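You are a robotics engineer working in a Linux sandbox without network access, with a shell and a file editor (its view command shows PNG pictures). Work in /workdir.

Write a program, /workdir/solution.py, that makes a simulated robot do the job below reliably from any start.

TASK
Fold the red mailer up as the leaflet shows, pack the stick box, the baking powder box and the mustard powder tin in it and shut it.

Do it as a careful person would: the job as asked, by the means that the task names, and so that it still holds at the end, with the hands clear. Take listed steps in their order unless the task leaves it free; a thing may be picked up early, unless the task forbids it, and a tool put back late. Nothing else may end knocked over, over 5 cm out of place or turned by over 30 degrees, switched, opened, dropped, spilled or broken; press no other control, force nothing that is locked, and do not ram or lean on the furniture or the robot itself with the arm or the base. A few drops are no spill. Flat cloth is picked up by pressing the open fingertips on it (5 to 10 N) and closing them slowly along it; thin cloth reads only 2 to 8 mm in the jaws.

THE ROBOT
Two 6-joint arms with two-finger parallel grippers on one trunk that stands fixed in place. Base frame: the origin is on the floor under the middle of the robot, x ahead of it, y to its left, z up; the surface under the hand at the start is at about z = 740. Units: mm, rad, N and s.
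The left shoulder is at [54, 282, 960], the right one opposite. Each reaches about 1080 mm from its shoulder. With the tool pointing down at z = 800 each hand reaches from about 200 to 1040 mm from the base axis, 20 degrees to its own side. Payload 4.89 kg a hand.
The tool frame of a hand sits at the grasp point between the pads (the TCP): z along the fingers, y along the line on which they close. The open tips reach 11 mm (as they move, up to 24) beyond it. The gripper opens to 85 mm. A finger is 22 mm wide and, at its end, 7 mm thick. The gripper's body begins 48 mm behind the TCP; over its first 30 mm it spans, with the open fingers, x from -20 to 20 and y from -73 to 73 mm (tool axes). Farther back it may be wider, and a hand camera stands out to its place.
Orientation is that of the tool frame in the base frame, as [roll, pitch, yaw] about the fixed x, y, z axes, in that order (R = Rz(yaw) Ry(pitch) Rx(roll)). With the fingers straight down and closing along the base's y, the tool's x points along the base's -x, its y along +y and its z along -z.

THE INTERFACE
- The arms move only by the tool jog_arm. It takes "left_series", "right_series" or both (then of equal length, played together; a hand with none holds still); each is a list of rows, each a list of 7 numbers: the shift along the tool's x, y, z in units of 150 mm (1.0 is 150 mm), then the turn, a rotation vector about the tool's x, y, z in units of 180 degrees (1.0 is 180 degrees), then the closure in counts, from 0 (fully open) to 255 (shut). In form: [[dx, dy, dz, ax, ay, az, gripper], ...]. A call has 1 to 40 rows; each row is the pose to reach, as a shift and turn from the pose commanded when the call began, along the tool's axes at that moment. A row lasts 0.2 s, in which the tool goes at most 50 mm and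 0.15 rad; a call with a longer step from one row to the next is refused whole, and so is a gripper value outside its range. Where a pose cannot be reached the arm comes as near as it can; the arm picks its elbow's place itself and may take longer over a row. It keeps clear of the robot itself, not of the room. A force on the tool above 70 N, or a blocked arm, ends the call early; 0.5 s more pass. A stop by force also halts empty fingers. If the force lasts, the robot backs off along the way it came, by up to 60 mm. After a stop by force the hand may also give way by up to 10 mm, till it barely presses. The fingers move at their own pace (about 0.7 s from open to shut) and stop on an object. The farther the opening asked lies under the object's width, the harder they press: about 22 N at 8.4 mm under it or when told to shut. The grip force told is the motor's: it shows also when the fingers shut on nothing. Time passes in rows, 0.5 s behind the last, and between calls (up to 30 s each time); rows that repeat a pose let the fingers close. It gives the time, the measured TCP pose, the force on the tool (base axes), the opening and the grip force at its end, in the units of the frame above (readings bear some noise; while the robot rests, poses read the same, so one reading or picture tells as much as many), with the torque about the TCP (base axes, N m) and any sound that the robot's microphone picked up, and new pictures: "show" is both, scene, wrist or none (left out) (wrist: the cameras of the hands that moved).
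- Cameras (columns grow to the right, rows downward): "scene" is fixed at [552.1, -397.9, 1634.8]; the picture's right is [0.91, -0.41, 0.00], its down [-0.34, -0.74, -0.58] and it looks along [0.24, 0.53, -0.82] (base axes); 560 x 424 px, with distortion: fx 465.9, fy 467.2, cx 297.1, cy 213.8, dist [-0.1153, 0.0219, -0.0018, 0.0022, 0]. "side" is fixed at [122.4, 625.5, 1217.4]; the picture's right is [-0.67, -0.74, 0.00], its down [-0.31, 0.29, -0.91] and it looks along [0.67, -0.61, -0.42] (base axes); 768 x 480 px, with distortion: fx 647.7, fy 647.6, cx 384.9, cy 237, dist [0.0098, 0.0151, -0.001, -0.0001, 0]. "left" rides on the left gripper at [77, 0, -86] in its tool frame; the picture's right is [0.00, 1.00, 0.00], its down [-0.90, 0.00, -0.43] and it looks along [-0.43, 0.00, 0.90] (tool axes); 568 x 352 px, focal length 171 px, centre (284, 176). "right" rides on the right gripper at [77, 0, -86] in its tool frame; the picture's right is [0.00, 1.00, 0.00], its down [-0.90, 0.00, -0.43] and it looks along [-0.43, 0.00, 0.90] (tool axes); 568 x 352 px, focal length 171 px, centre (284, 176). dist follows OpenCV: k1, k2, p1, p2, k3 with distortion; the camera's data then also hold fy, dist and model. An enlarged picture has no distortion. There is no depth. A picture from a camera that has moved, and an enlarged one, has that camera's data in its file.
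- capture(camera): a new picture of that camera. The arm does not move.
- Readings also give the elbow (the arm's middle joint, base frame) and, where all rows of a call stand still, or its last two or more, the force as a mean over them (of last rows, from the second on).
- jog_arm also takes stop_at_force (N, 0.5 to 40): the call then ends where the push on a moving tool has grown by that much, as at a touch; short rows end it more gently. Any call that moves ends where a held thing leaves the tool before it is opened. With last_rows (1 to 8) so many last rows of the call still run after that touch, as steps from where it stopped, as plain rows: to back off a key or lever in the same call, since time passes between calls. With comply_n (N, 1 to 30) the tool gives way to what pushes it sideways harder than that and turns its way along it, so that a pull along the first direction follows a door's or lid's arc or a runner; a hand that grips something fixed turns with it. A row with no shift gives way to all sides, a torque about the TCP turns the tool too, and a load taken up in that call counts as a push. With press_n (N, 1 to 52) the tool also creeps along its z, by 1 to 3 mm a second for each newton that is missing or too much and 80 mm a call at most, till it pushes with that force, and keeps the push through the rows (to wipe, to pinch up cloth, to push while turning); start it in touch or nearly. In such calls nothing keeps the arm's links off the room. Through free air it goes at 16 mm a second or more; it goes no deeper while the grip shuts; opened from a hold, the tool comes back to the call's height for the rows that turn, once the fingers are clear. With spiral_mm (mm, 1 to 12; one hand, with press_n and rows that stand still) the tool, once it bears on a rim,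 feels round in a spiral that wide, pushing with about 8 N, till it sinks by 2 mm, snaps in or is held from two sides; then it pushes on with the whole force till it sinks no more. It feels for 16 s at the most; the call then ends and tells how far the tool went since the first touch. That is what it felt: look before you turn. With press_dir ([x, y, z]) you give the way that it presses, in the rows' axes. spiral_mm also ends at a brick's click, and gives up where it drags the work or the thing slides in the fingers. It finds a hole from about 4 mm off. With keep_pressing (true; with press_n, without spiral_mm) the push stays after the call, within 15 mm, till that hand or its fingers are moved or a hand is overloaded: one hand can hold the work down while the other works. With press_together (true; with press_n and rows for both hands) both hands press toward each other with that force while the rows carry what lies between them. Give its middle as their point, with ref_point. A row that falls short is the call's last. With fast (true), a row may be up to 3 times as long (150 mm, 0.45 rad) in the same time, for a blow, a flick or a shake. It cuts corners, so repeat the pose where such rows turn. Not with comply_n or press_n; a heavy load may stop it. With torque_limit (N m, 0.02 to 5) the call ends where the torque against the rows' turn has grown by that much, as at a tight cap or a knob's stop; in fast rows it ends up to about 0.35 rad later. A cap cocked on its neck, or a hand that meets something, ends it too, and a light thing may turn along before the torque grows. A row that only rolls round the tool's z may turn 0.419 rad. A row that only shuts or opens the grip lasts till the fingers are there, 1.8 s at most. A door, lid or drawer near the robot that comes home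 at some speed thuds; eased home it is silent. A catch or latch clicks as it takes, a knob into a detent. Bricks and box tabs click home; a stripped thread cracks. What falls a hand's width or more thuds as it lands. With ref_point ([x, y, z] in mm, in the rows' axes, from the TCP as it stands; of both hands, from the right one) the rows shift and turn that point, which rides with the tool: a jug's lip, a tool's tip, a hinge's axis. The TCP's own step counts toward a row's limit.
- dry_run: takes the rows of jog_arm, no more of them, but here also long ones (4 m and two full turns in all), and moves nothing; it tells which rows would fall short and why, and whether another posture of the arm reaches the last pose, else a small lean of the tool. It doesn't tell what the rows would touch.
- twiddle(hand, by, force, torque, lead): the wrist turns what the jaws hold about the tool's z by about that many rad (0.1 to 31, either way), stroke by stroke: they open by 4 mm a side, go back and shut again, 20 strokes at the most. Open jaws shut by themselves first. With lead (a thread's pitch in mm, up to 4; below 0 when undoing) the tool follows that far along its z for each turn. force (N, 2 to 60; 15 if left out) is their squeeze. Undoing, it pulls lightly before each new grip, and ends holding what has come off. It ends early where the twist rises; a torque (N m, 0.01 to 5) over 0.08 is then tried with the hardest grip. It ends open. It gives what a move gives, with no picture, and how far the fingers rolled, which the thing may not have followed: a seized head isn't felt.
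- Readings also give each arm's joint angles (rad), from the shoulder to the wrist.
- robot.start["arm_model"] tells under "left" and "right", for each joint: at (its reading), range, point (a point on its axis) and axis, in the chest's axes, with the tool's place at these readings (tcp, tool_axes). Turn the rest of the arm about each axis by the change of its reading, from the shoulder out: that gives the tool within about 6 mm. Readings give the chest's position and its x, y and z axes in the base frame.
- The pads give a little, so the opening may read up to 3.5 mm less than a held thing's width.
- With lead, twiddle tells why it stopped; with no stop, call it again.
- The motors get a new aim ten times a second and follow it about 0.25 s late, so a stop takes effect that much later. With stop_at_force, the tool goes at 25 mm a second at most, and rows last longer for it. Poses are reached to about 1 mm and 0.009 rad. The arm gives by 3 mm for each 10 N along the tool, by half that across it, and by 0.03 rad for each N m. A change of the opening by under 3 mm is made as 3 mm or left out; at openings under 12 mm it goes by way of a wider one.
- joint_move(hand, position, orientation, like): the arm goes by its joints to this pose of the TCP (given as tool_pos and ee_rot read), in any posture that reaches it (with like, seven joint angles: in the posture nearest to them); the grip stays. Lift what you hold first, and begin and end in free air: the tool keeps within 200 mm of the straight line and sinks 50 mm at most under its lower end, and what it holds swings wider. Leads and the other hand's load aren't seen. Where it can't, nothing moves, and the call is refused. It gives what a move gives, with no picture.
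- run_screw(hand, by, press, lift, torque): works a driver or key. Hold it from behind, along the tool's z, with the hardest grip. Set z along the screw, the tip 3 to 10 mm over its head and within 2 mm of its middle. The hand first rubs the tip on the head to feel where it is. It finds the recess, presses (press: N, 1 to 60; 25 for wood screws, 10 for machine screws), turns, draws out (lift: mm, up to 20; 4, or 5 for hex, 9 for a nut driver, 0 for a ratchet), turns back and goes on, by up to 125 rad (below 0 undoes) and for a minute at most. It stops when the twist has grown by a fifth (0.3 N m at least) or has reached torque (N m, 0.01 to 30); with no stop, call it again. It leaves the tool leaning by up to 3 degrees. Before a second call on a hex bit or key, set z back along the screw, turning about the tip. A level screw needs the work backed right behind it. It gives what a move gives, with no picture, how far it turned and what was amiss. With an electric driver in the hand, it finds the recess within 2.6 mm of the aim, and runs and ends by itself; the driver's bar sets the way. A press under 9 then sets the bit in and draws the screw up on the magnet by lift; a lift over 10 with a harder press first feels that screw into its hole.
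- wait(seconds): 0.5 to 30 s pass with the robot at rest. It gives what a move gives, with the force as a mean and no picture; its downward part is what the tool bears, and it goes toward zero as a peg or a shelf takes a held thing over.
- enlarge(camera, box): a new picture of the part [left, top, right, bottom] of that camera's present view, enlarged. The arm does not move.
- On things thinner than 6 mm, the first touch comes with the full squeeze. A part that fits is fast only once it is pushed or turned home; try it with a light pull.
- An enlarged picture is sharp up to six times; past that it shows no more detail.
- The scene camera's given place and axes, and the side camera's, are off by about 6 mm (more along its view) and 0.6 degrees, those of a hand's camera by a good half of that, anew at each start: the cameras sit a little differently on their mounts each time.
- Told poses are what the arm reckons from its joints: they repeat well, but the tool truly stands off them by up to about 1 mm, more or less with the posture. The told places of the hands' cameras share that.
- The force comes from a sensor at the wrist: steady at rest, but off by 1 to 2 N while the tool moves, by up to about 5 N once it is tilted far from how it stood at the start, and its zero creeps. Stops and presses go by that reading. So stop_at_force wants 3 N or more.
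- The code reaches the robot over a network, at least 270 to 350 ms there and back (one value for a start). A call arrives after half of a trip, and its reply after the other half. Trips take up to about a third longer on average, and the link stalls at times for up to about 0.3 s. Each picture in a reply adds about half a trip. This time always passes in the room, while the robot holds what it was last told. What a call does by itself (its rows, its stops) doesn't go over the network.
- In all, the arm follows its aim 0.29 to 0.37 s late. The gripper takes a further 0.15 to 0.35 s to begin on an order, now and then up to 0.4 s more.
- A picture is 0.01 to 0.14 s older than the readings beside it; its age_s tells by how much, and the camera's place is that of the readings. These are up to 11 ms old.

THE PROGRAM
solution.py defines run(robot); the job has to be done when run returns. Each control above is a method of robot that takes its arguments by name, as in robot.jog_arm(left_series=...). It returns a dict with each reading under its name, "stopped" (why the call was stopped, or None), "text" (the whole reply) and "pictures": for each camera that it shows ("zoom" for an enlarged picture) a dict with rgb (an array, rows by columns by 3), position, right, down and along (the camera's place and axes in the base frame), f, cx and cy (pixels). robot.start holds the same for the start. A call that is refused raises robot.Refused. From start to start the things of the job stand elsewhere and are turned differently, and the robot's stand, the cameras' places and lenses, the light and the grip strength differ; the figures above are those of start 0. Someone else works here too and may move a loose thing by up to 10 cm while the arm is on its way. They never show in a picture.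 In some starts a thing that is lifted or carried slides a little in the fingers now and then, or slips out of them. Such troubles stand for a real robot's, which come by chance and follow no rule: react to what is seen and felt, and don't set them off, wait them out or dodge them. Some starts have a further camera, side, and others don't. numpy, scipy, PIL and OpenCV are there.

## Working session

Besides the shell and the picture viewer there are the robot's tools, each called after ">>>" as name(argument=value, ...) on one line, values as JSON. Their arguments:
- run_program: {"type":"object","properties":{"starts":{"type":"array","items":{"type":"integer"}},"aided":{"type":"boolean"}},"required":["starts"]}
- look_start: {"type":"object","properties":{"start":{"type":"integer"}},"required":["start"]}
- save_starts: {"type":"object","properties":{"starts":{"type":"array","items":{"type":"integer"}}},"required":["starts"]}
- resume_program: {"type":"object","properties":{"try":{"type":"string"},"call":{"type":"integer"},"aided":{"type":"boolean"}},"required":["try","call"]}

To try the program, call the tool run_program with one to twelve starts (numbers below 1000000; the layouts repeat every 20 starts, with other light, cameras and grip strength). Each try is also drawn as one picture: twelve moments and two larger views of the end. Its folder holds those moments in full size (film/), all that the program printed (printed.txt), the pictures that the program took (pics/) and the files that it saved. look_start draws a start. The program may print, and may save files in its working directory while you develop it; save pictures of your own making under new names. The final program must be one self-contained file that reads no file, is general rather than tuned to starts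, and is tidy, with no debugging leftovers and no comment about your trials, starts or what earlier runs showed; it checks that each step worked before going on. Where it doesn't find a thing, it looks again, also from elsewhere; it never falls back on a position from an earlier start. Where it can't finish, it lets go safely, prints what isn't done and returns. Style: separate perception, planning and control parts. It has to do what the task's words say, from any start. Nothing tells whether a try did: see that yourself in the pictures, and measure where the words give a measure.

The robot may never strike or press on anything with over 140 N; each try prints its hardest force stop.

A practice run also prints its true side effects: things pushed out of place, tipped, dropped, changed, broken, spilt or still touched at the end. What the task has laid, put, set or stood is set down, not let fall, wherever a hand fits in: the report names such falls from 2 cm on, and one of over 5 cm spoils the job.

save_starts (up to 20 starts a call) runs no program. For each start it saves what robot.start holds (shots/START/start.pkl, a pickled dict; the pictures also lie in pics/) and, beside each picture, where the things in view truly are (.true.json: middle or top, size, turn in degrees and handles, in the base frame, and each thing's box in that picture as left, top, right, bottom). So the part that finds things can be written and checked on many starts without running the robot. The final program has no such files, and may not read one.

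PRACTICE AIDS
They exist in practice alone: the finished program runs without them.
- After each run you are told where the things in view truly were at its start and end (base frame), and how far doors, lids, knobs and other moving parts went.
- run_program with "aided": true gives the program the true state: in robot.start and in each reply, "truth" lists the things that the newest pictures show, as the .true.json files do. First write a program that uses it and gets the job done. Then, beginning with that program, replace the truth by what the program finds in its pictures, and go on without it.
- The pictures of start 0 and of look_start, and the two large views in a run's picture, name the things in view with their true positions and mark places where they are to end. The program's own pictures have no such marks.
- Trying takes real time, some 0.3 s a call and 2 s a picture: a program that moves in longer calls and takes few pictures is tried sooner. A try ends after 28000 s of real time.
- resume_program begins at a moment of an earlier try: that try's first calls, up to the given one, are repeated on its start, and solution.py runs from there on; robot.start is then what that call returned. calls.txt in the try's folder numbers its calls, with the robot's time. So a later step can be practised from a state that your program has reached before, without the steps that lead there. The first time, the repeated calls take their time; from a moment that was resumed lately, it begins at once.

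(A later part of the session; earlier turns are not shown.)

```bash
cd /workdir; cat src/e*
```

```text
# ======================================================================================
# Planning
# ======================================================================================
# Poses on the mailer are planned in its frame and for its right side; mirrored() gives the left side's.

WING, FRONT_EAR, BACK_EAR, OUTER, TOP, INNER = ((name, 1) for name in ("wing", "front ear", "back ear", "outer", "top", "inner"))
WALLS_UP = {name: 90 for name in ("front", "back", FRONT_EAR, BACK_EAR, OUTER, TOP, INNER)}
DOWN = leaning(0, 0, -EX)


def sided(name, side):
    return name if isinstance(name, str) else (name[0], name[1] * side)


def fingertips_at(point, R, width=0):
    return Pose(point - tip_reach(width) * R[:, 2], R, width)


def standing(point, R, height, width=0):
    """The fingertips over a point, their lowest corner at this height."""
    return fingertips_at(vec(*point[:2], height - (tip_corners(width) @ R.T)[:, 2].min()), R, width)


def touching(name, angles, point, R, inside=False):
    """The shut fingertips against the outside of a panel, or against its inside."""
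    normal = panel_axes(name, angles)[:, 2] * (1 if inside else -1)
    return fingertips_at(on_panel(name, angles, *point, CARD * inside) - normal * (tip_corners(0) @ R.T @ normal).min(), R)


def gaze(target, R, distance):
    """The pose in which the hand's camera has a target clear of the open fingers."""
    return Pose(target - R @ (distance * unit([-0.18, 0, 1]) + CAMERA_PLACE), R, MAX_OPENING)


def lookouts(frame, side):
    """Poses from which the arm on a side of the robot (+1: left) sees the whole mailer."""
    return [gaze(frame.point((0, 50, 30)) + 40 * side * EY, leaning(lean, 180 - side * towards, heading(180 - side * camera)), distance)
            for lean, towards, camera, distance in ((32, 65, 0, 350), (42, 30, -90, 350), (25, 80, 0, 420), (30, 0, 0, 380),
                                                    (45, 60, 0, 330), (15, 45, -45, 400))]


def profile_lookouts(frame):
    """Poses low on the right, from which a lid that is ajar shows against the table."""
    return [frame.pose(gaze(vec(0, -10, 50), leaning(lean, towards, FRONT), 310)) for lean, towards in ((62, -10), (55, -25), (50, 0))]


def thing_lookouts(arm, place):
    home = np.degrees(np.arctan2(*(arm.foot - place)[1::-1]))
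    return [gaze(place, leaning(lean, home + towards, heading(home + camera)), 240)
            for lean, towards, camera in ((0, 0, 0), (30, 0, 0), (30, 60, 60), (30, -60, -60), (20, 0, 90), (20, 0, -90), (45, 0, 0))]


def calibration_poses(arm, table, frame):
    """Looks at the blank with the hand leaning and turned in many ways, and from near and far."""
    side, middle = -arm.inward, frame.point((0, 60, 0))
    poses = [gaze(middle + vec(*offset, 0), leaning(lean, 180 - side * towards, heading(180 - side * camera)), distance)
             for offset, lean, towards, camera, distance in (
                 ((0, 0), 5, 0, 90, 380), ((-40, 60 * side), 35, 0, 90, 260), ((0, 0), 30, 90, 0, 360), ((-60, 0), 0, 0, 0, 220),
                 ((0, 0), 30, 0, 0, 400), ((0, 0), 35, 0, -90, 340), ((-40, 60 * side), 10, 0, -90, 240))]
    return [pose for pose in poses if min(arm.margin(pose), room(arm.balls(pose), table)) > 10]


def around(points, by):
    return np.vstack([points + by * vec(x, y, 0) for x, y in product((1, -1), repeat=2)])


def apart(a, b):
    """How far two frames lie apart, at the size of the blank."""
    return np.linalg.norm(a.origin - b.origin) + 150 * abs(wrap(a.yaw - b.yaw))


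# A flat flap is pried up by friction on its cut edge, while the other hand presses on the anchor.
Flap = namedtuple("Flap", "name edge push most rest anchor press")
FRONT_FLAP = Flap("front", (25, FRONT_END), 22, 124, 61, (15, 15), 45)
WING_FLAP = Flap(WING, (WING_END, 189), 14, 105, 54, (30, 190), 40)
INNER_FLAP = Flap(INNER, (INNER_END, -10), 13, 145, 72, (-18, 0), 40)


def flap_angles(flap, angle):
    return {TOP: min(angle / 2, 12), INNER: angle - min(angle / 2, 12)} if flap.name == INNER else {flap.name: angle}


def flap_point(flap, radius):
    """The point of a flap that lies in line with its edge point, this far from the crease."""
    panel, edge = PANELS[flap.name], vec(*flap.edge, 0)
    return (edge + (radius - (edge - (*panel.hinge, 0)) @ panel.outward) * panel.outward)[:2]


def prying(flap, camera):
    """Ways of the upright, shut fingers: up with the flat edge; clear of it; under the raised edge and over; away."""
    outward = PANELS[flap.name].outward
    R = axes(-EZ, camera * outward)

    def beside(angle, sink, out=0):
        edge = on_panel(flap.name, flap_angles(flap, angle), *flap.edge, 0)
        return fingertips_at(edge + (11 + out) * outward - min(sink, max(edge[2] - 1.5, 0)) * EZ, R)

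    up = [beside(angle, np.interp(angle, (20, 50), (0, 4))) for angle in (*range(21), *range(23, 51, 3))]
    clear = [beside(50, -3, 6), beside(25, -24, 12)]
    under = [beside(0, -2, 5)] + [beside(angle, sink, -1.5) for angle, sink in ((18, 20), (26, 19), (36, 17), (50, 15), (65, 13), (80, 13))]
    aside = 18 * FRONT * (flap is INNER_FLAP)  # clear of the lid's wing
    over = [shifted(touching(flap.name, flap_angles(flap, angle), flap_point(flap, 50), R), aside) for angle in np.linspace(92, flap.most, 4)]
    off = [fingertips_at(vec(*flap_point(flap, 45), height) + 11 * outward + aside, R) for height in (52, 110)]
    return up, clear, under + over, over[-2::-1] + off


def handle_grip(flap, camera):
    """The way down onto a raised flap, from above, ending where it is pinched upright."""
    outward = PANELS[flap.name].outward
    R = axes(-EZ, camera * np.cross(EZ, outward))
    height = 50 if flap is FRONT_FLAP else 46
    return [Pose(vec(*flap_point(flap, out), height + up), R, width)
            for out, up, width in ((17, 60, MAX_OPENING), (17, -14, MAX_OPENING), (6, -10, 50), (0, -4, 10))]


def room(balls, table):
    """How far these balls keep from the leaflet, which leans back from the end of the usable top."""
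    return (table.back + 20 + 0.5 * (balls[:, 2] - table.level) - balls[:, 0] - balls[:, 3]).min()


def plan_prying(arms, table, frame, flaps):
    """The flap, side, hand and hand postures with the most room for prying the blank as it lies."""
    best, most = None, 0
    for (flap, side), hand, camera in product(flaps, arms, (1, -1)):
        up, _, over, off = prying(flap, camera)
        poses = [frame.pose(mirrored(pose, side)) for pose in (up[0], over[-1], off[-1])]
        balls = np.vstack([arms[hand].balls(pose) for pose in poses])
        ease = min(room(balls, table), *map(arms[hand].margin, poses))
        if ease < 0 or not table.holds(frame.point(vec(side * flap.anchor[0], flap.anchor[1], 0)), 20):
            continue
        bent = Mailer(frame, {sided(flap.name, side): flap.most})
        for lean, towards, turn in product((35, 45), range(0, 360, 20), (90, -90)):
            holding = standing(flap.anchor, leaning(lean, towards, heading(towards + turn)), 5)
            placed, arm = frame.pose(mirrored(holding, side)), arms[other(hand)]
            margin = min(arm.margin(placed), arm.margin(withdrawn(placed, 60)))
            if margin > 0:
                others = arm.balls(placed)
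                high = others[others[:, 2] > table.level + 35]
                score = min(ease, margin, room(others, table), gap(balls, others) + 10, 45,
                            20 + 3 * (bent.distance(high[:, :3]) - high[:, 3]).min())
                score *= (1.5 if flap is FRONT_FLAP else 1) * (1.1 if camera > 0 else 1) * (1.15 if lean == 35 else 1)
                score *= 1 + min(gap(balls, others), 100) / 1000
                if score > most:
                    best, most = (flap, side, hand, camera, holding.R), score
    if best is None:
        raise Trouble("no flap can be reached with both hands")
    return best


def working_frame(table):
    """Where the mailer is folded: between the arms, the lid away from the robot and short of the leaflet."""
    return Frame((min(max(590, table.front + 90), table.back - 300), 0, table.level), -np.pi / 2)


def drag_turns(mailer, goal):
    shortest = wrap(goal.yaw - mailer.frame.yaw)
    return [shortest] + [shortest - 2 * np.pi * np.sign(shortest)] * bool(abs(shortest) > 2.4)


def drag_frames(mailer, goal, table, turn, pull):
    """Frames that lead the blank to the goal, turning it about its middle and keeping it off the leaflet."""
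    middle, corners = vec(0, 45, 0), mailer.frame.local(mailer.corners())
    a, b, frames = mailer.frame.point(middle), goal.point(middle), []
    for t in np.linspace(0, 1, 4 + int(abs(turn) / 0.1)):
        R = rot(EZ * (mailer.frame.yaw + t * turn))
        place = a + t * (b - a) - pull * np.sin(np.pi * t) * EX
        farthest = place[0] + ((corners - middle) @ R[0]).max()
        place[0] -= max(0, farthest - max(table.back, mailer.corners()[:, 0].max() - 200 * t))
        frames.append(Frame(place - R @ middle, mailer.frame.yaw + t * turn))
    return frames


def plan_drag(arms, table, mailer, goal, flap, side):
    """The hand, its camera's side and the frames that take the blank farthest towards the goal by a raised flap."""
    best, most = None, 0
    for hand, camera, turn, pull in product(arms, (1, -1), drag_turns(mailer, goal), (0, 50, 100)):
        arm, way = arms[hand], [mirrored(pose, side) for pose in handle_grip(flap, camera)]
        frames, margins, spin = drag_frames(mailer, goal, table, turn, pull), [], arm.spin(mailer.frame.pose(way[-1]))
        for frame in frames:
            pose = frame.pose(way[-1])
            margin = min(arm.margin(pose), arm.margin(frame.pose(way[0])), room(arm.balls(pose), table))
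            if margin < 0 or abs(arm.spin(pose) - spin) > 1 or not table.holds(frame.point(vec(0, 45, 0)), 50):
                break
            spin = arm.spin(pose)
            margins.append(margin)
        if len(margins) > 1:
            score = 1000 * len(margins) / len(frames) + min(*margins, 60) - pull / 10 - 5 * abs(turn)
            if score > most:
                best, most = (hand, camera, frames[:len(margins)]), score
    if best is None:
        raise Trouble("the blank can't be drawn to the middle")
    return best


def wing_grip(back, wing, radius=25, width=0):
    """The fingers astride the raised wing, by which the lid and the back wall are lifted."""
    angles = {"back": back, WING: wing}
    R = panel_axes(WING, angles) @ axes(-EX, FRONT)
    return fingertips_at(on_panel(WING, angles, WING_X + radius, 189, CARD / 2), R, width)


def pushing_back_wall(angle):
    keys = np.array([(20, 60, 5, 70, 190), (45, 60, 22, 70, 190), (70, 58, 32, 70, 190),
                     (90, 55, 38, 65, 185), (120, 40, 35, 40, 138), (150, 30, 25, 20, 135)])
    lean, towards, x, y = (np.interp(angle, keys[:, 0], column) for column in keys.T[1:])
    return touching("lid", {"back": angle}, (x, y), leaning(lean, towards, -EX))


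def pushing_front_wall(angle):
    R = leaning(np.interp(angle, (40, 90, 150), (40, 28, 15)), -75, FRONT)
    return touching("front", {"front": angle}, (-30, -WALL_Y - np.interp(angle, (40, 90), (54, 50))), R)


def pushing_ear(ear, angle):
    y = 1 if ear == BACK_EAR else -1
    R = leaning(np.interp(angle, (60, 160), (50, 44)), np.interp(angle, (60, 160), (0, -22 if y > 0 else 10)), FRONT)
    point = EAR_X + np.interp(angle, (20, 70), (44, 37)), y * (WALL_Y + 13)
    return touching(ear, {"front": 80, "back": 80, ear: angle}, point, R)


def side_angles(outer, total, top):
    """The side's three creases, from the outer wall's angle and the inner wall's angle to the table."""
    return {OUTER: outer, TOP: top, INNER: total - outer - top}


def inner_wall_grip(outer, total, radius=64, width=0):
    angles = side_angles(outer, total, 6)
    R = axes(-panel_axes(INNER, angles)[:, 0] + 0.35 * EY, FRONT)
    return Pose(on_panel(INNER, angles, INNER_X + radius, -14, CARD / 2), R, width)


def rolling(outer, total):
    """One finger behind the outer wall and the other on the inner wall, which it rolls over the ears."""
    angles = side_angles(outer, total, np.interp(total, (240, 270), (11, 60)))
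    a, b = on_panel(OUTER, angles, OUTER_X + 52, 5, 0), on_panel(INNER, angles, INNER_X + 42, 5, 0)
    a[2] = min(a[2], b[2])
    width, lean = np.linalg.norm(b - a), min(np.arctan2(b[2] - a[2], a[0] - b[0]), np.radians(62))
    R = axes(-vec(np.sin(lean), -np.tan(np.radians(24)), np.cos(lean)), FRONT)
    return fingertips_at(a + width / 2 * vec(-np.cos(lean), 0, np.sin(lean)) - 11 * R[:, 0], R, width)


def locking(height, width):
    """The fingers down over the doubled wall, so that the palm can press its tabs home."""
    return standing((EAR_X, 12), rolling(90, 260).R, height, 12)._replace(width=width)


def on_ears(front, back):
    """The open fingertips on both ears of a side, with the front and back wall at these angles."""
    angles = {"front": front, "back": back, FRONT_EAR: 86, BACK_EAR: 86}
    a, b = on_panel(FRONT_EAR, angles, 139, -110.5, CARD / 2), on_panel(BACK_EAR, angles, 129, 116, CARD / 2)
    return fingertips_at((a + b) / 2, leaning(14, -45, EX), min(b[1] - a[1] - 5, MAX_OPENING))


def wall_grip(width):
    return standing((EAR_X, -18), leaning(25, -90, FRONT), 46, 10)._replace(width=width)


def pushing_wing(lid, angle):
    towards = np.interp(angle, (0, 90, 170), (15, -20, -55))
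    return touching(WING, {**WALLS_UP, "lid": lid, WING: angle}, (137, 185), leaning(50, towards, heading(towards - 90)))


def wing_room(angles, side):
    """How far a wing's tip keeps behind the inner wall that has to pass it."""
    return on_panel(sided(WING, side), angles, side * WING_END, 173, CARD)[1] - 54


def bending_wing(angles, angle):
    R = leaning(40, np.interp(angle, (-50, 90), (-40, -100)), FRONT)
    return touching(WING, {**angles, WING: angle}, (135, 190), R, inside=True)


def bending_lid(angles, angle):
    return touching("lid", {**angles, "lid": angle}, (45, 205), leaning(45, -65, FRONT), inside=True)


def tuck_grip(lid, tuck, radius=62, width=0):
    angles = {**WALLS_UP, "lid": lid, "tuck": tuck}
    return Pose(on_panel("tuck", angles, 10, TUCK_Y + radius, CARD / 2), axes(-panel_axes("tuck", angles)[:, 1], EX), width)


def lowering_lid(lid, tuck, radius):
    """One fingertip on the tuck flap, this far from its crease, and the other behind the lid."""
    angles = {**WALLS_UP, "lid": lid, "tuck": tuck}
    lean = max(lid + tuck / 2 - 90, -5)
    R = leaning(lean, -90, EX)
    across, normal = np.cross(EX, R[:, 2]) * -1, -panel_axes("lid", angles)[:, 2]
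    tip = on_panel("tuck", angles, 0, TUCK_Y + radius, 0)
    width = np.clip((tip - on_panel("lid", angles, 0, TUCK_Y, 0)) @ normal / (across @ normal), 30, 80)
    return fingertips_at(tip - across * (width / 2 + np.clip(0.45 * (90 - lid - tuck + lean), 0, 4.5)), R, width)


def on_wall_top():
    """The shut fingertips on a side wall's top, outside the lid's way."""
    return standing((EAR_X + 7, -30), leaning(20, 0, EX), WALL_HEIGHT)


def raising_lid(tuck, lid):
    """The shut fingertips from the side under the tuck flap, near its crease."""
    return fingertips_at(on_panel("tuck", {**WALLS_UP, "lid": lid, "tuck": tuck}, 62, TUCK_Y + 24, 24), leaning(58, -12, FRONT))


def tucking(lid, tuck, on_tuck, on_lid):
    """The fingertips on the tuck flap and on the lid, these distances from the crease between them."""
    angles = {**WALLS_UP, "lid": lid, "tuck": tuck}
    a, b = on_panel("lid", angles, 0, TUCK_Y - on_lid, 0), on_panel("tuck", angles, 0, TUCK_Y + on_tuck, 0)
    return fingertips_at((a + b) / 2, axes(np.cross(EX, b - a), EX), np.linalg.norm(b - a))


def pressing_lid(lid, width):
    """The rear fingertip on the lid and the other in front of the box."""
    R = leaning(12, -90, EX)
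    return fingertips_at(on_panel("lid", {**WALLS_UP, "lid": lid}, 0, TUCK_Y - 40, 0) - np.cross(EX, R[:, 2]) * width / 2, R, width)




# Each thing is gripped with the camera towards `turn` from its length and the wrist leaning away from the camera.
# It is set down with the tool axes R where the open fingers fit in, and then pushed to its place.
Packing = namedtuple("Packing", "thing turn lean spot R push")
Push = namedtuple("Push", "R width way start gap goal")  # the fingertips keep `gap` behind the thing's middle
PACKINGS = (Packing(STICK_BOX, 180, 12, (5, -1), leaning(12, 0, -EX), Push(leaning(8, 90, FRONT), 50, EY, -35, 29, 34)),
            Packing(POWDER_BOX, 270, 0, (5, -19), leaning(0, 0, FRONT), Push(leaning(0, 0, FRONT), 0, EX, -47, 48, 40)),
            Packing(TIN, 0, 0, (-40, -19), leaning(12, 0, FRONT), None))
GRIP_HEIGHT = 8  # the fingertips stay this far over the foot of a thing that is packed
OVERHEAD = [Pose(vec(x, y, z), leaning(0, 0, FRONT), MAX_OPENING) for x, y, z in ((0, 37, 220), (60, 0, 170), (-60, 0, 170), (0, -30, 150))]


def span_of(thing, turn):
    return thing.length if turn % 180 == 90 else thing.width


def thing_grip(thing, frame, turn, lean, height):
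    """The fingers shut on two sides of a thing, their lowest corner this high over its foot."""
    return frame.pose(standing((0, 0), leaning(lean, turn + 180, heading(turn)), height, span_of(thing, turn)))


def packing_grip(packing, place, height):
    """The fingers shut on a thing at this place in the box."""
    return standing(place, packing.R, CARD + height, span_of(packing.thing, packing.turn))


def opened(grip, by=26):
    width = min(grip.width + by, MAX_OPENING)
    return withdrawn(grip, tip_reach(width) - tip_reach(grip.width), width)


def grip_ease(arm, table, mailer, others, grip):
    """The least room that a grip and the way down to it leave, in reach and to all that stands around."""
    balls, above = gripper_balls(opened(grip)), shifted(grip, 50 * EZ)
    around = [(thing_distance(thing, frame, balls[:, :3]) - balls[:, 3]).min() for thing, frame in others.items()]
    around.append((mailer.distance(balls[:, :3]) - balls[:, 3]).min())
    return min(arm.margin(grip), arm.margin(above), room(arm.balls(grip), table), 10 + 4 * min(around), 60)


def plan_packing_grip(arm, table, mailer, others, packing, frame):
    """The easiest grip from which a thing can be packed, or None."""
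    turns = range(0, 360, 30) if packing.thing is TIN else (packing.turn, packing.turn + 180)
    grips = [thing_grip(packing.thing, frame, turn, packing.lean, GRIP_HEIGHT) for turn in turns]
    grip = max(grips, key=lambda grip: grip_ease(arm, table, mailer, others, grip) - 3 * abs(arm.spin(grip)))
    return grip if grip_ease(arm, table, mailer, others, grip) > 0 else None


def working_span(mailer, goal, table):
    """From where to where across the table the blank sweeps on its way to the goal, and the hands work there."""
    ys = [Mailer(frame).corners()[:, 1] for turn in drag_turns(mailer, goal) for frame in drag_frames(mailer, goal, table, turn, 0)]
    return min(np.min(ys) - 30, -300), max(np.max(ys) + 30, 300)


def intrusion(thing, frame, span):
    ys = thing_corners(thing, frame)[:, 1]
    return max(0, min(ys.max() - span[0], span[1] - ys.min()))


def plan_parking(arm, table, mailer, others, thing, frame, span):
    """The grip on a thing, a near spot outside the span that leaves room for the fingers, and the grip there."""
    grid = product(np.arange(table.front + 70, min(table.back - 60, 800), 20), np.arange(table.right + 55, table.left - 55, 10))
    spots = [Frame((x, y, table.level), 0) for x, y in grid if y * arm.inward < 0]
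    spots = [spot for spot in spots if all(thing_distance(name, at, spot.origin) > thing.length / 2 + 45 for name, at in others.items())]
    spots.sort(key=lambda spot: np.linalg.norm(spot.origin - frame.origin) + 20 * intrusion(thing, spot, span))
    turns = range(0, 360, 30 if thing is TIN else 90 if thing.length < MAX_OPENING else 180)
    for spot, lean in product(spots[:20], (0, 15, 30, 40)):
        def best(frame, turns):
            grips = {turn: thing_grip(thing, frame, turn, lean, 4) for turn in turns}
            return max((grip_ease(arm, table, mailer, others, grip) - 3 * abs(arm.spin(grip)) - grip.width / 5, turn, grip)
                       for turn, grip in grips.items())
        ease, turn, take = best(frame, turns)
        if ease > -10 and grip_ease(arm, table, mailer, others, take) > 5:
            put = best(spot, turns if thing is TIN else (turn, turn + 180))[2]
            if grip_ease(arm, table, mailer, others, put) > 0:
                return take, spot, put
    raise Trouble(f"the {thing.name} can't be moved aside")


def pushing_thing(push, place, along, height=9):
    """The pushing fingertips in line with a thing at this place in the box, this far along the way of the push."""
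    return standing(place + (along - place @ push.way) * push.way, push.R, height, push.width)


def over_the_base(frame, at, margin=0):
    return bool(np.all(np.abs(frame.local(at.origin)[:2]) - margin < (EAR_X, WALL_Y)))


def clear_of_the_lid(thing, frame):
    """Whether a thing at this place in the mailer's frame leaves room for the wings and the tuck flap."""
    corners = thing_corners(thing, frame)
    return bool(np.all((corners > PACKING_SPACE[0]) & (corners < PACKING_SPACE[1])))
```

```bash
cd /workdir; cat src/a* src/b* src/c*
```

```text
"""Fold the red mailer, pack the three things into it and shut it.

Parts: geometry, models (mailer, things, arms), perception, planning, control, and the job itself.
Lengths are in mm and forces in N; hinge and lean angles are in degrees.
"""
from collections import namedtuple
from functools import partial
from itertools import product

import cv2
import numpy as np
from scipy.spatial.transform import Rotation


class Trouble(Exception):
    """A step didn't work."""


# ======================================================================================
# Geometry
# ======================================================================================

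Pose = namedtuple("Pose", "p R width", defaults=[None])  # TCP, tool axes, opening (None: as it is)
EX, EY, EZ = np.eye(3)
FRONT = -EY


def vec(*values):
    return np.array(values, float)


def unit(v):
    return np.asarray(v, float) / np.linalg.norm(v)


def rot(vector):
    return Rotation.from_rotvec(vector).as_matrix()


def rotvec(R):
    return Rotation.from_matrix(R).as_rotvec()


def wrap(angle):
    return (angle + np.pi) % (2 * np.pi) - np.pi


def heading(degrees):
    return vec(np.cos(np.radians(degrees)), np.sin(np.radians(degrees)), 0)


def axes(z, x):
    """Tool axes with the fingers along z and the camera as nearly towards x as can be."""
    z = unit(z)
    x = unit(x - z * np.dot(x, z))
    return np.c_[x, np.cross(z, x), z]


def leaning(lean, towards, camera):
    """Tool axes for fingers that point down while the wrist leans towards a heading."""
    return axes(-np.sin(np.radians(lean)) * heading(towards) - np.cos(np.radians(lean)) * EZ, camera)


def shifted(pose, by, width=None):
    return Pose(pose.p + by, pose.R, pose.width if width is None else width)


def withdrawn(pose, by, width=None):
    return shifted(pose, -by * pose.R[:, 2], width)


def mirrored(pose, side):
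    """A pose planned for the mailer's right side (+1), as it is needed on the given side."""
    flip = vec(side, 1, 1)
    return Pose(pose.p * flip, flip[:, None] * pose.R * vec(1, side, 1), pose.width)


def stages(keys, parts):
    """Rows that lead through the given key rows, each leg cut into so many parts."""
    keys = np.array(keys, float)
    return [a + (b - a) * k / parts for a, b in zip(keys, keys[1:]) for k in range(1, parts + 1)]


class Frame:
    """An upright frame on the table."""

    def __init__(self, origin, yaw):
        self.origin, self.yaw = np.array(origin, float), float(wrap(yaw))
        self.R = rot(EZ * yaw)

    def point(self, p):
        return self.origin + np.asarray(p, float) @ self.R.T

    def local(self, p):
        return (np.asarray(p, float) - self.origin) @ self.R

    def pose(self, pose):
        return Pose(self.point(pose.p), self.R @ pose.R, pose.width)

    def local_pose(self, pose):
        return Pose(self.local(pose.p), self.R.T @ pose.R, pose.width)


# ======================================================================================
# Model of the mailer and of the things
# ======================================================================================
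# The mailer's frame lies on the table under the middle of its base: Y to the lid, X to the right.
# Points of a panel are given where they lie on the flat blank.

TABLE_LEVEL, CARD, WALL_HEIGHT = 740.0, 3.0, 70.0
WALL_Y, FRONT_END, LID_Y, TUCK_Y = 56.5, -123.5, 123.5, 233.0
EAR_X, WING_X, WING_END = 95.0, 87.0, 145.5
OUTER_X, TOP_X, INNER_X, INNER_END = 98.3, 165.3, 172.1, 237.3
PACKING_SPACE = (-86, -50, -5), (86, 60, 32)  # what lies between these corners is clear of the wings and the tuck flap

Panel = namedtuple("Panel", "parent hinge outward pieces")  # pieces: convex outlines


def both_halves(*half):
    return list(half) + [(-x, y) for x, y in reversed(half)]


def strip(x0, x1, y0, y1):
    return [(x0, y0), (x1, y0), (x1, y1), (x0, y1)]


def build_panels():
    ear = [(EAR_X, 60), (144, 60), (147.5, 63.5), (147.5, 106), (122, 120), (EAR_X, 121.5)]
    wing = [(WING_X, 126), (104, 130.5), (118, 140), (133, 156), (WING_END, 173), (WING_END, 207), (WING_X, 227)]
    front_half = [(10, FRONT_END), (EAR_X, FRONT_END), (EAR_X, -WALL_Y), (10, -WALL_Y)]
    panels = {
        "base": Panel(None, None, None, [strip(-89.8, 89.8, -WALL_Y, WALL_Y)]),
        "front": Panel("base", (0, -WALL_Y), -EY, [front_half, [(-x, y) for x, y in front_half], strip(-10, 10, -114, -WALL_Y)]),
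        "back": Panel("base", (0, WALL_Y), EY, [strip(-EAR_X, EAR_X, WALL_Y, LID_Y)]),
        "lid": Panel("back", (0, LID_Y), EY, [strip(-WING_X, WING_X, LID_Y, TUCK_Y)]),
        "tuck": Panel("lid", (0, TUCK_Y), EY, [both_halves((83, TUCK_Y), (83, 274), (80, 284), (73, 291.5), (62, 295))])}
    for side in (1, -1):
        def add(name, parent, x, outline):
            panels[name, side] = Panel(parent, (side * x, 0), side * EX, [[(side * u, v) for u, v in outline]])
        add("wing", "lid", WING_X, wing)
        add("front ear", "front", EAR_X, [(x, -y) for x, y in ear])
        add("back ear", "back", EAR_X, ear)
        add("outer", "base", OUTER_X, strip(OUTER_X, TOP_X, -58, 58))
        add("top", ("outer", side), TOP_X, strip(TOP_X, INNER_X, -54, 54))
        add("inner", ("top", side), INNER_X, [(INNER_X, -54), (INNER_END, -51), (INNER_END, 51), (INNER_X, 54)])
        panels["base"].pieces.extend(strip(side * 89.8, side * OUTER_X, *span) for span in ((-WALL_Y, -42), (-19, 19), (42, WALL_Y)))
        panels["base"].pieces.append(strip(side * 94.3, side * OUTER_X, -42, 42))
    return panels


PANELS = build_panels()
HINGES = list(PANELS)[1:]


def placements(angles):
    """For each panel the turn and shift that take its points from the flat blank to the folded one."""
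    placed = {"base": (np.eye(3), np.zeros(3))}
    for name in HINGES:
        panel = PANELS[name]
        R, t = placed[panel.parent]
        hinge, a = vec(*panel.hinge, CARD / 2), np.radians(angles.get(name, 0))
        tilt = np.outer(EZ, panel.outward) - np.outer(panel.outward, EZ)
        fold = np.eye(3) + np.sin(a) * tilt + (1 - np.cos(a)) * tilt @ tilt
        placed[name] = R @ fold, R @ (hinge - fold @ hinge) + t
    return placed


def on_panel(name, angles, *point):
    R, t = placements(angles)[name]
    return R @ point + t


def panel_axes(name, angles):
    return placements(angles)[name][0]


class Solid:
    """The card as convex slabs, with points along their edges."""

    def __init__(self, spacing=5.0, sides=16):
        self.outlines, owners, planes, cuts, marks = [], [], [], [], []
        for index, (name, panel) in enumerate(PANELS.items()):
            folds = [p for key, p in PANELS.items() if p.parent and name in (key, p.parent)]
            for piece in panel.pieces:
                corners = np.c_[piece, np.zeros(len(piece))]
                faces, cut = [(0, 0, 1, CARD), (0, 0, -1, 0)], [False, False]
                for a, b in zip(corners, np.roll(corners, -1, 0)):
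                    normal = unit(np.cross(b - a, EZ))
                    normal *= np.sign(normal @ (a - corners.mean(0)))
                    faces.append((*normal, normal @ a))
                    cut.append(not any(np.abs((np.array([a, b]) - (*f.hinge, 0)) @ f.outward).max() < 0.1 for f in folds))
                    count = max(1, int(np.linalg.norm(b - a) / spacing))
                    marks += [(index, *(a + (b - a) * (k + 0.5) / count + z * EZ), *unit(b - a)) for k in range(count) for z in (0, CARD)]
                planes.append(faces + faces[:1] * (sides - len(faces)))
                cuts.append(cut + cut[:1] * (sides - len(cut)))
                owners.append(index)
                self.outlines.append(corners + CARD / 2 * EZ)
        self.owners, self.planes, self.cuts = np.array(owners), np.array(planes), np.array(cuts)
        marks = np.array(marks)
        self.mark_owners, self.marks, self.tangents = marks[:, 0].astype(int), marks[:, 1:4], marks[:, 4:]
        self.corners = np.vstack(self.outlines)
        self.corner_owners = np.repeat(self.owners, [len(outline) for outline in self.outlines])
        self.splits = np.cumsum([len(outline) for outline in self.outlines])[:-1]


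SOLID = Solid()


class Mailer:
    """Where the mailer lies and how far each crease is folded."""

    def __init__(self, frame, angles=()):
        self.frame, self.angles = frame, {**dict.fromkeys(HINGES, 0.0), **dict(angles)}
        placed = placements(self.angles).values()
        self.turns = frame.R @ np.array([R for R, _ in placed])
        self.shifts = frame.point([t for _, t in placed])

    @classmethod
    def from_values(cls, values):
        return cls(Frame(values[:3], np.radians(values[3])), zip(HINGES, values[4:]))

    def values(self):
        return vec(*self.frame.origin, np.degrees(self.frame.yaw), *self.angles.values())

    def folded(self, angles):
        return Mailer(self.frame, {**self.angles, **angles})

    def place(self, owners, points):
        return np.einsum("nij,nj->ni", self.turns[owners], points) + self.shifts[owners]

    def corners(self):
        return self.place(SOLID.corner_owners, SOLID.corners)

    def distance(self, points):
        """How far these points are from the card, at least."""
        local = np.einsum("pji,pnj->pni", self.turns[SOLID.owners], points - self.shifts[SOLID.owners, None])
        return (local @ SOLID.planes[..., :3].transpose(0, 2, 1) - SOLID.planes[:, None, :, 3]).max(2).min(0)

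    def cast(self, origin, rays):
        """For each ray how far along it meets the card, and whether it meets a red face there rather than a cut edge."""
        depth, red = np.full(len(rays), np.inf), np.zeros(len(rays), bool)
        for owner, planes, cuts in zip(SOLID.owners, SOLID.planes, SOLID.cuts):
            normals = planes[:, :3] @ self.turns[owner].T
            slope = rays @ normals.T + 1e-12
            t = (planes[:, 3] - normals @ (origin - self.shifts[owner])) / slope
            entries = np.where(slope < 0, t, -np.inf)
            entry = entries.max(1)
            hit = (entry > 0) & (entry < np.where(slope > 0, t, np.inf).min(1)) & (entry < depth)
            depth[hit], red[hit] = entry[hit], ~cuts[entries[hit].argmax(1)]
        return depth, red


Thing = namedtuple("Thing", "name length width hues saturation")
THING_HEIGHT = 18.0
STICK_BOX = Thing("stick box", 120, 36, (205, 240), 0.2)
POWDER_BOX = Thing("baking powder box", 75, 48, (105, 160), 0.16)
TIN = Thing("mustard powder tin", 51, 51, (36, 66), 0.28)
THINGS = STICK_BOX, POWDER_BOX, TIN


def thing_outline(thing):
    if thing is TIN:
        return np.array([heading(a) * thing.width / 2 for a in range(0, 360, 15)])
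    return np.c_[strip(-thing.length / 2, thing.length / 2, -thing.width / 2, thing.width / 2), np.zeros(4)]


def thing_corners(thing, frame):
    outline = thing_outline(thing)
    return frame.point(np.r_[outline, outline + THING_HEIGHT * EZ])


def thing_distance(thing, frame, points):
    outside = np.abs(frame.local(points) - THING_HEIGHT / 2 * EZ) - vec(thing.length, thing.width, THING_HEIGHT) / 2
    return np.linalg.norm(np.maximum(outside, 0), axis=-1)


# ======================================================================================
# Model of the arms and grippers
# ======================================================================================

HANDS = {1: "right", -1: "left"}  # by the side of the mailer that each works on, with the lid away from the robot
MAX_OPENING = 85.0
CAMERA_PLACE = vec(77, 0, -86)  # in the tool frame
CAMERA_AXES = np.array([EY, unit([-0.9, 0, -0.43]), unit([-0.43, 0, 0.9])])  # its right, down and along
BEAM_EDGE = 170, 800  # x and z of the upper front edge of the beam that the arms stand on
BODY_BALLS = [(0, 38, -55, 28), (0, -38, -55, 28), (0, 0, -80, 40), (80, 0, -97, 34), (-45, 0, -152, 28)]


def other(hand):
    return "left" if hand == "right" else "right"


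def tip_reach(width):
    """How far the fingertips stand beyond the TCP at this opening."""
    return np.sqrt(57.5 ** 2 - (width / 2 - 5.5) ** 2) - 33


def tip_corners(width):
    """The corners of both fingertips, from the middle between them, in tool axes."""
    return np.array([(x, side * (width / 2 + y), z) for x in (-11, 11) for side in (1, -1)
                     for y, z in ((0, 0), (4.5, 0), (7, -6))])


def gripper_balls(pose):
    """Balls (x, y, z, radius) that cover the fingers, the gripper's body and its camera."""
    width = pose.width or 0
    fingers = [(0, side * (width / 2 + y), tip_reach(width) - z, radius) for side in (1, -1) for y, z, radius in ((2, 9, 12), (9, 36, 17))]
    balls = np.array(fingers + BODY_BALLS, float)
    return np.c_[pose.p + balls[:, :3] @ pose.R.T, balls[:, 3]]


class Arm:
    """A six-joint arm with three parallel joints, with the elbow up."""

    def __init__(self, model, chest):
        point = np.array(model["point"]) + chest
        self.foot = point[0]
        self.inward = -np.sign(self.foot[1])
        across = unit(model["axis"][1]) * self.inward
        self.offsets = (point[[1, 3, 5]] - self.foot) @ across
        flat = point - np.outer((point - self.foot) @ across, across)
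        self.upper, self.fore = np.linalg.norm(flat[3] - flat[1]), np.linalg.norm(flat[4] - flat[3])
        self.wrist = np.linalg.norm(point[6] - point[5] - unit(model["axis"][6]) * ((point[6] - point[5]) @ unit(model["axis"][6])))
        self.hand = (np.array(model["tcp"]) + chest - point[5]) @ unit(model["tool_axes"][2])
        self.max_spin = model["range"][6][1]

    def wrist_axes(self, p, z):
        """The wrist's centre, the parallel joints' axis and the fifth joint's axis."""
        centre = p - self.hand * z
        d = centre - self.foot
        swing = np.arctan2(d[1], d[0]) - self.inward * np.arcsin(min(1, self.offsets[2] / np.hypot(d[0], d[1])))
        across = vec(-np.sin(swing), np.cos(swing), 0)
        return centre, across, unit(np.cross(z, across))

    def spin(self, pose):
        """The angle of the last joint."""
        fifth = self.wrist_axes(pose.p, pose.R[:, 2])[2]
        return np.arctan2(fifth @ pose.R[:, 1], -fifth @ pose.R[:, 0])

    def with_spin(self, p, z, spin):
        return axes(z, -self.wrist_axes(p, z)[2]) @ rot(EZ * spin)

    def margin(self, pose):
        """Roughly by how many mm the pose lies inside what the arm can do; below zero it can't."""
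        centre, across, fifth = self.wrist_axes(pose.p, pose.R[:, 2])
        joint = centre - self.wrist * fifth
        span = np.linalg.norm(joint - self.foot - self.inward * self.offsets[2] * across)
        wrist = np.array([centre, joint, joint + self.inward * (self.offsets[1] - self.offsets[2]) * across])
        to_beam = np.linalg.norm(np.maximum(wrist[:, ::2] - BEAM_EDGE, 0), axis=1).min() - 62
        to_shoulder = np.linalg.norm((wrist - self.foot)[:, :2], axis=1).min() - 170
        return min(self.upper + self.fore - 8 - span, span - 200, to_beam, to_shoulder,
                   300 * (self.max_spin - 0.1 - abs(self.spin(pose))), 300 * (0.95 - abs(across @ pose.R[:, 2])))

    def balls(self, pose):
        """Balls that cover the arm and its gripper."""
        centre, across, fifth = self.wrist_axes(pose.p, pose.R[:, 2])
        shoulder, forearm, wrist = (self.inward * offset * across for offset in self.offsets)
        reach = centre - self.wrist * fifth - wrist - self.foot
        span = np.linalg.norm(reach)
        along = (span ** 2 + self.upper ** 2 - self.fore ** 2) / (2 * span)
        elbow = self.foot + (along * reach + np.sqrt(max(self.upper ** 2 - along ** 2, 0)) * np.cross(reach, across)) / span
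        links = [(self.foot + shoulder, elbow + shoulder, 60), (elbow + forearm, self.foot + reach + forearm, 46),
                 (self.foot + reach + forearm, self.foot + reach + wrist, 46),
                 (self.foot + reach + wrist - 15 * fifth, centre, 44), (centre - 15 * pose.R[:, 2], pose.p - 110 * pose.R[:, 2], 42)]
        arm = [np.c_[np.linspace(a, b, 8), np.full(8, radius)] for a, b, radius in links]
        return np.vstack(arm + [gripper_balls(pose)])


def gap(balls, others):
    return (np.linalg.norm(balls[:, None, :3] - others[:, :3], axis=-1) - balls[:, None, 3] - others[:, 3]).min()
```

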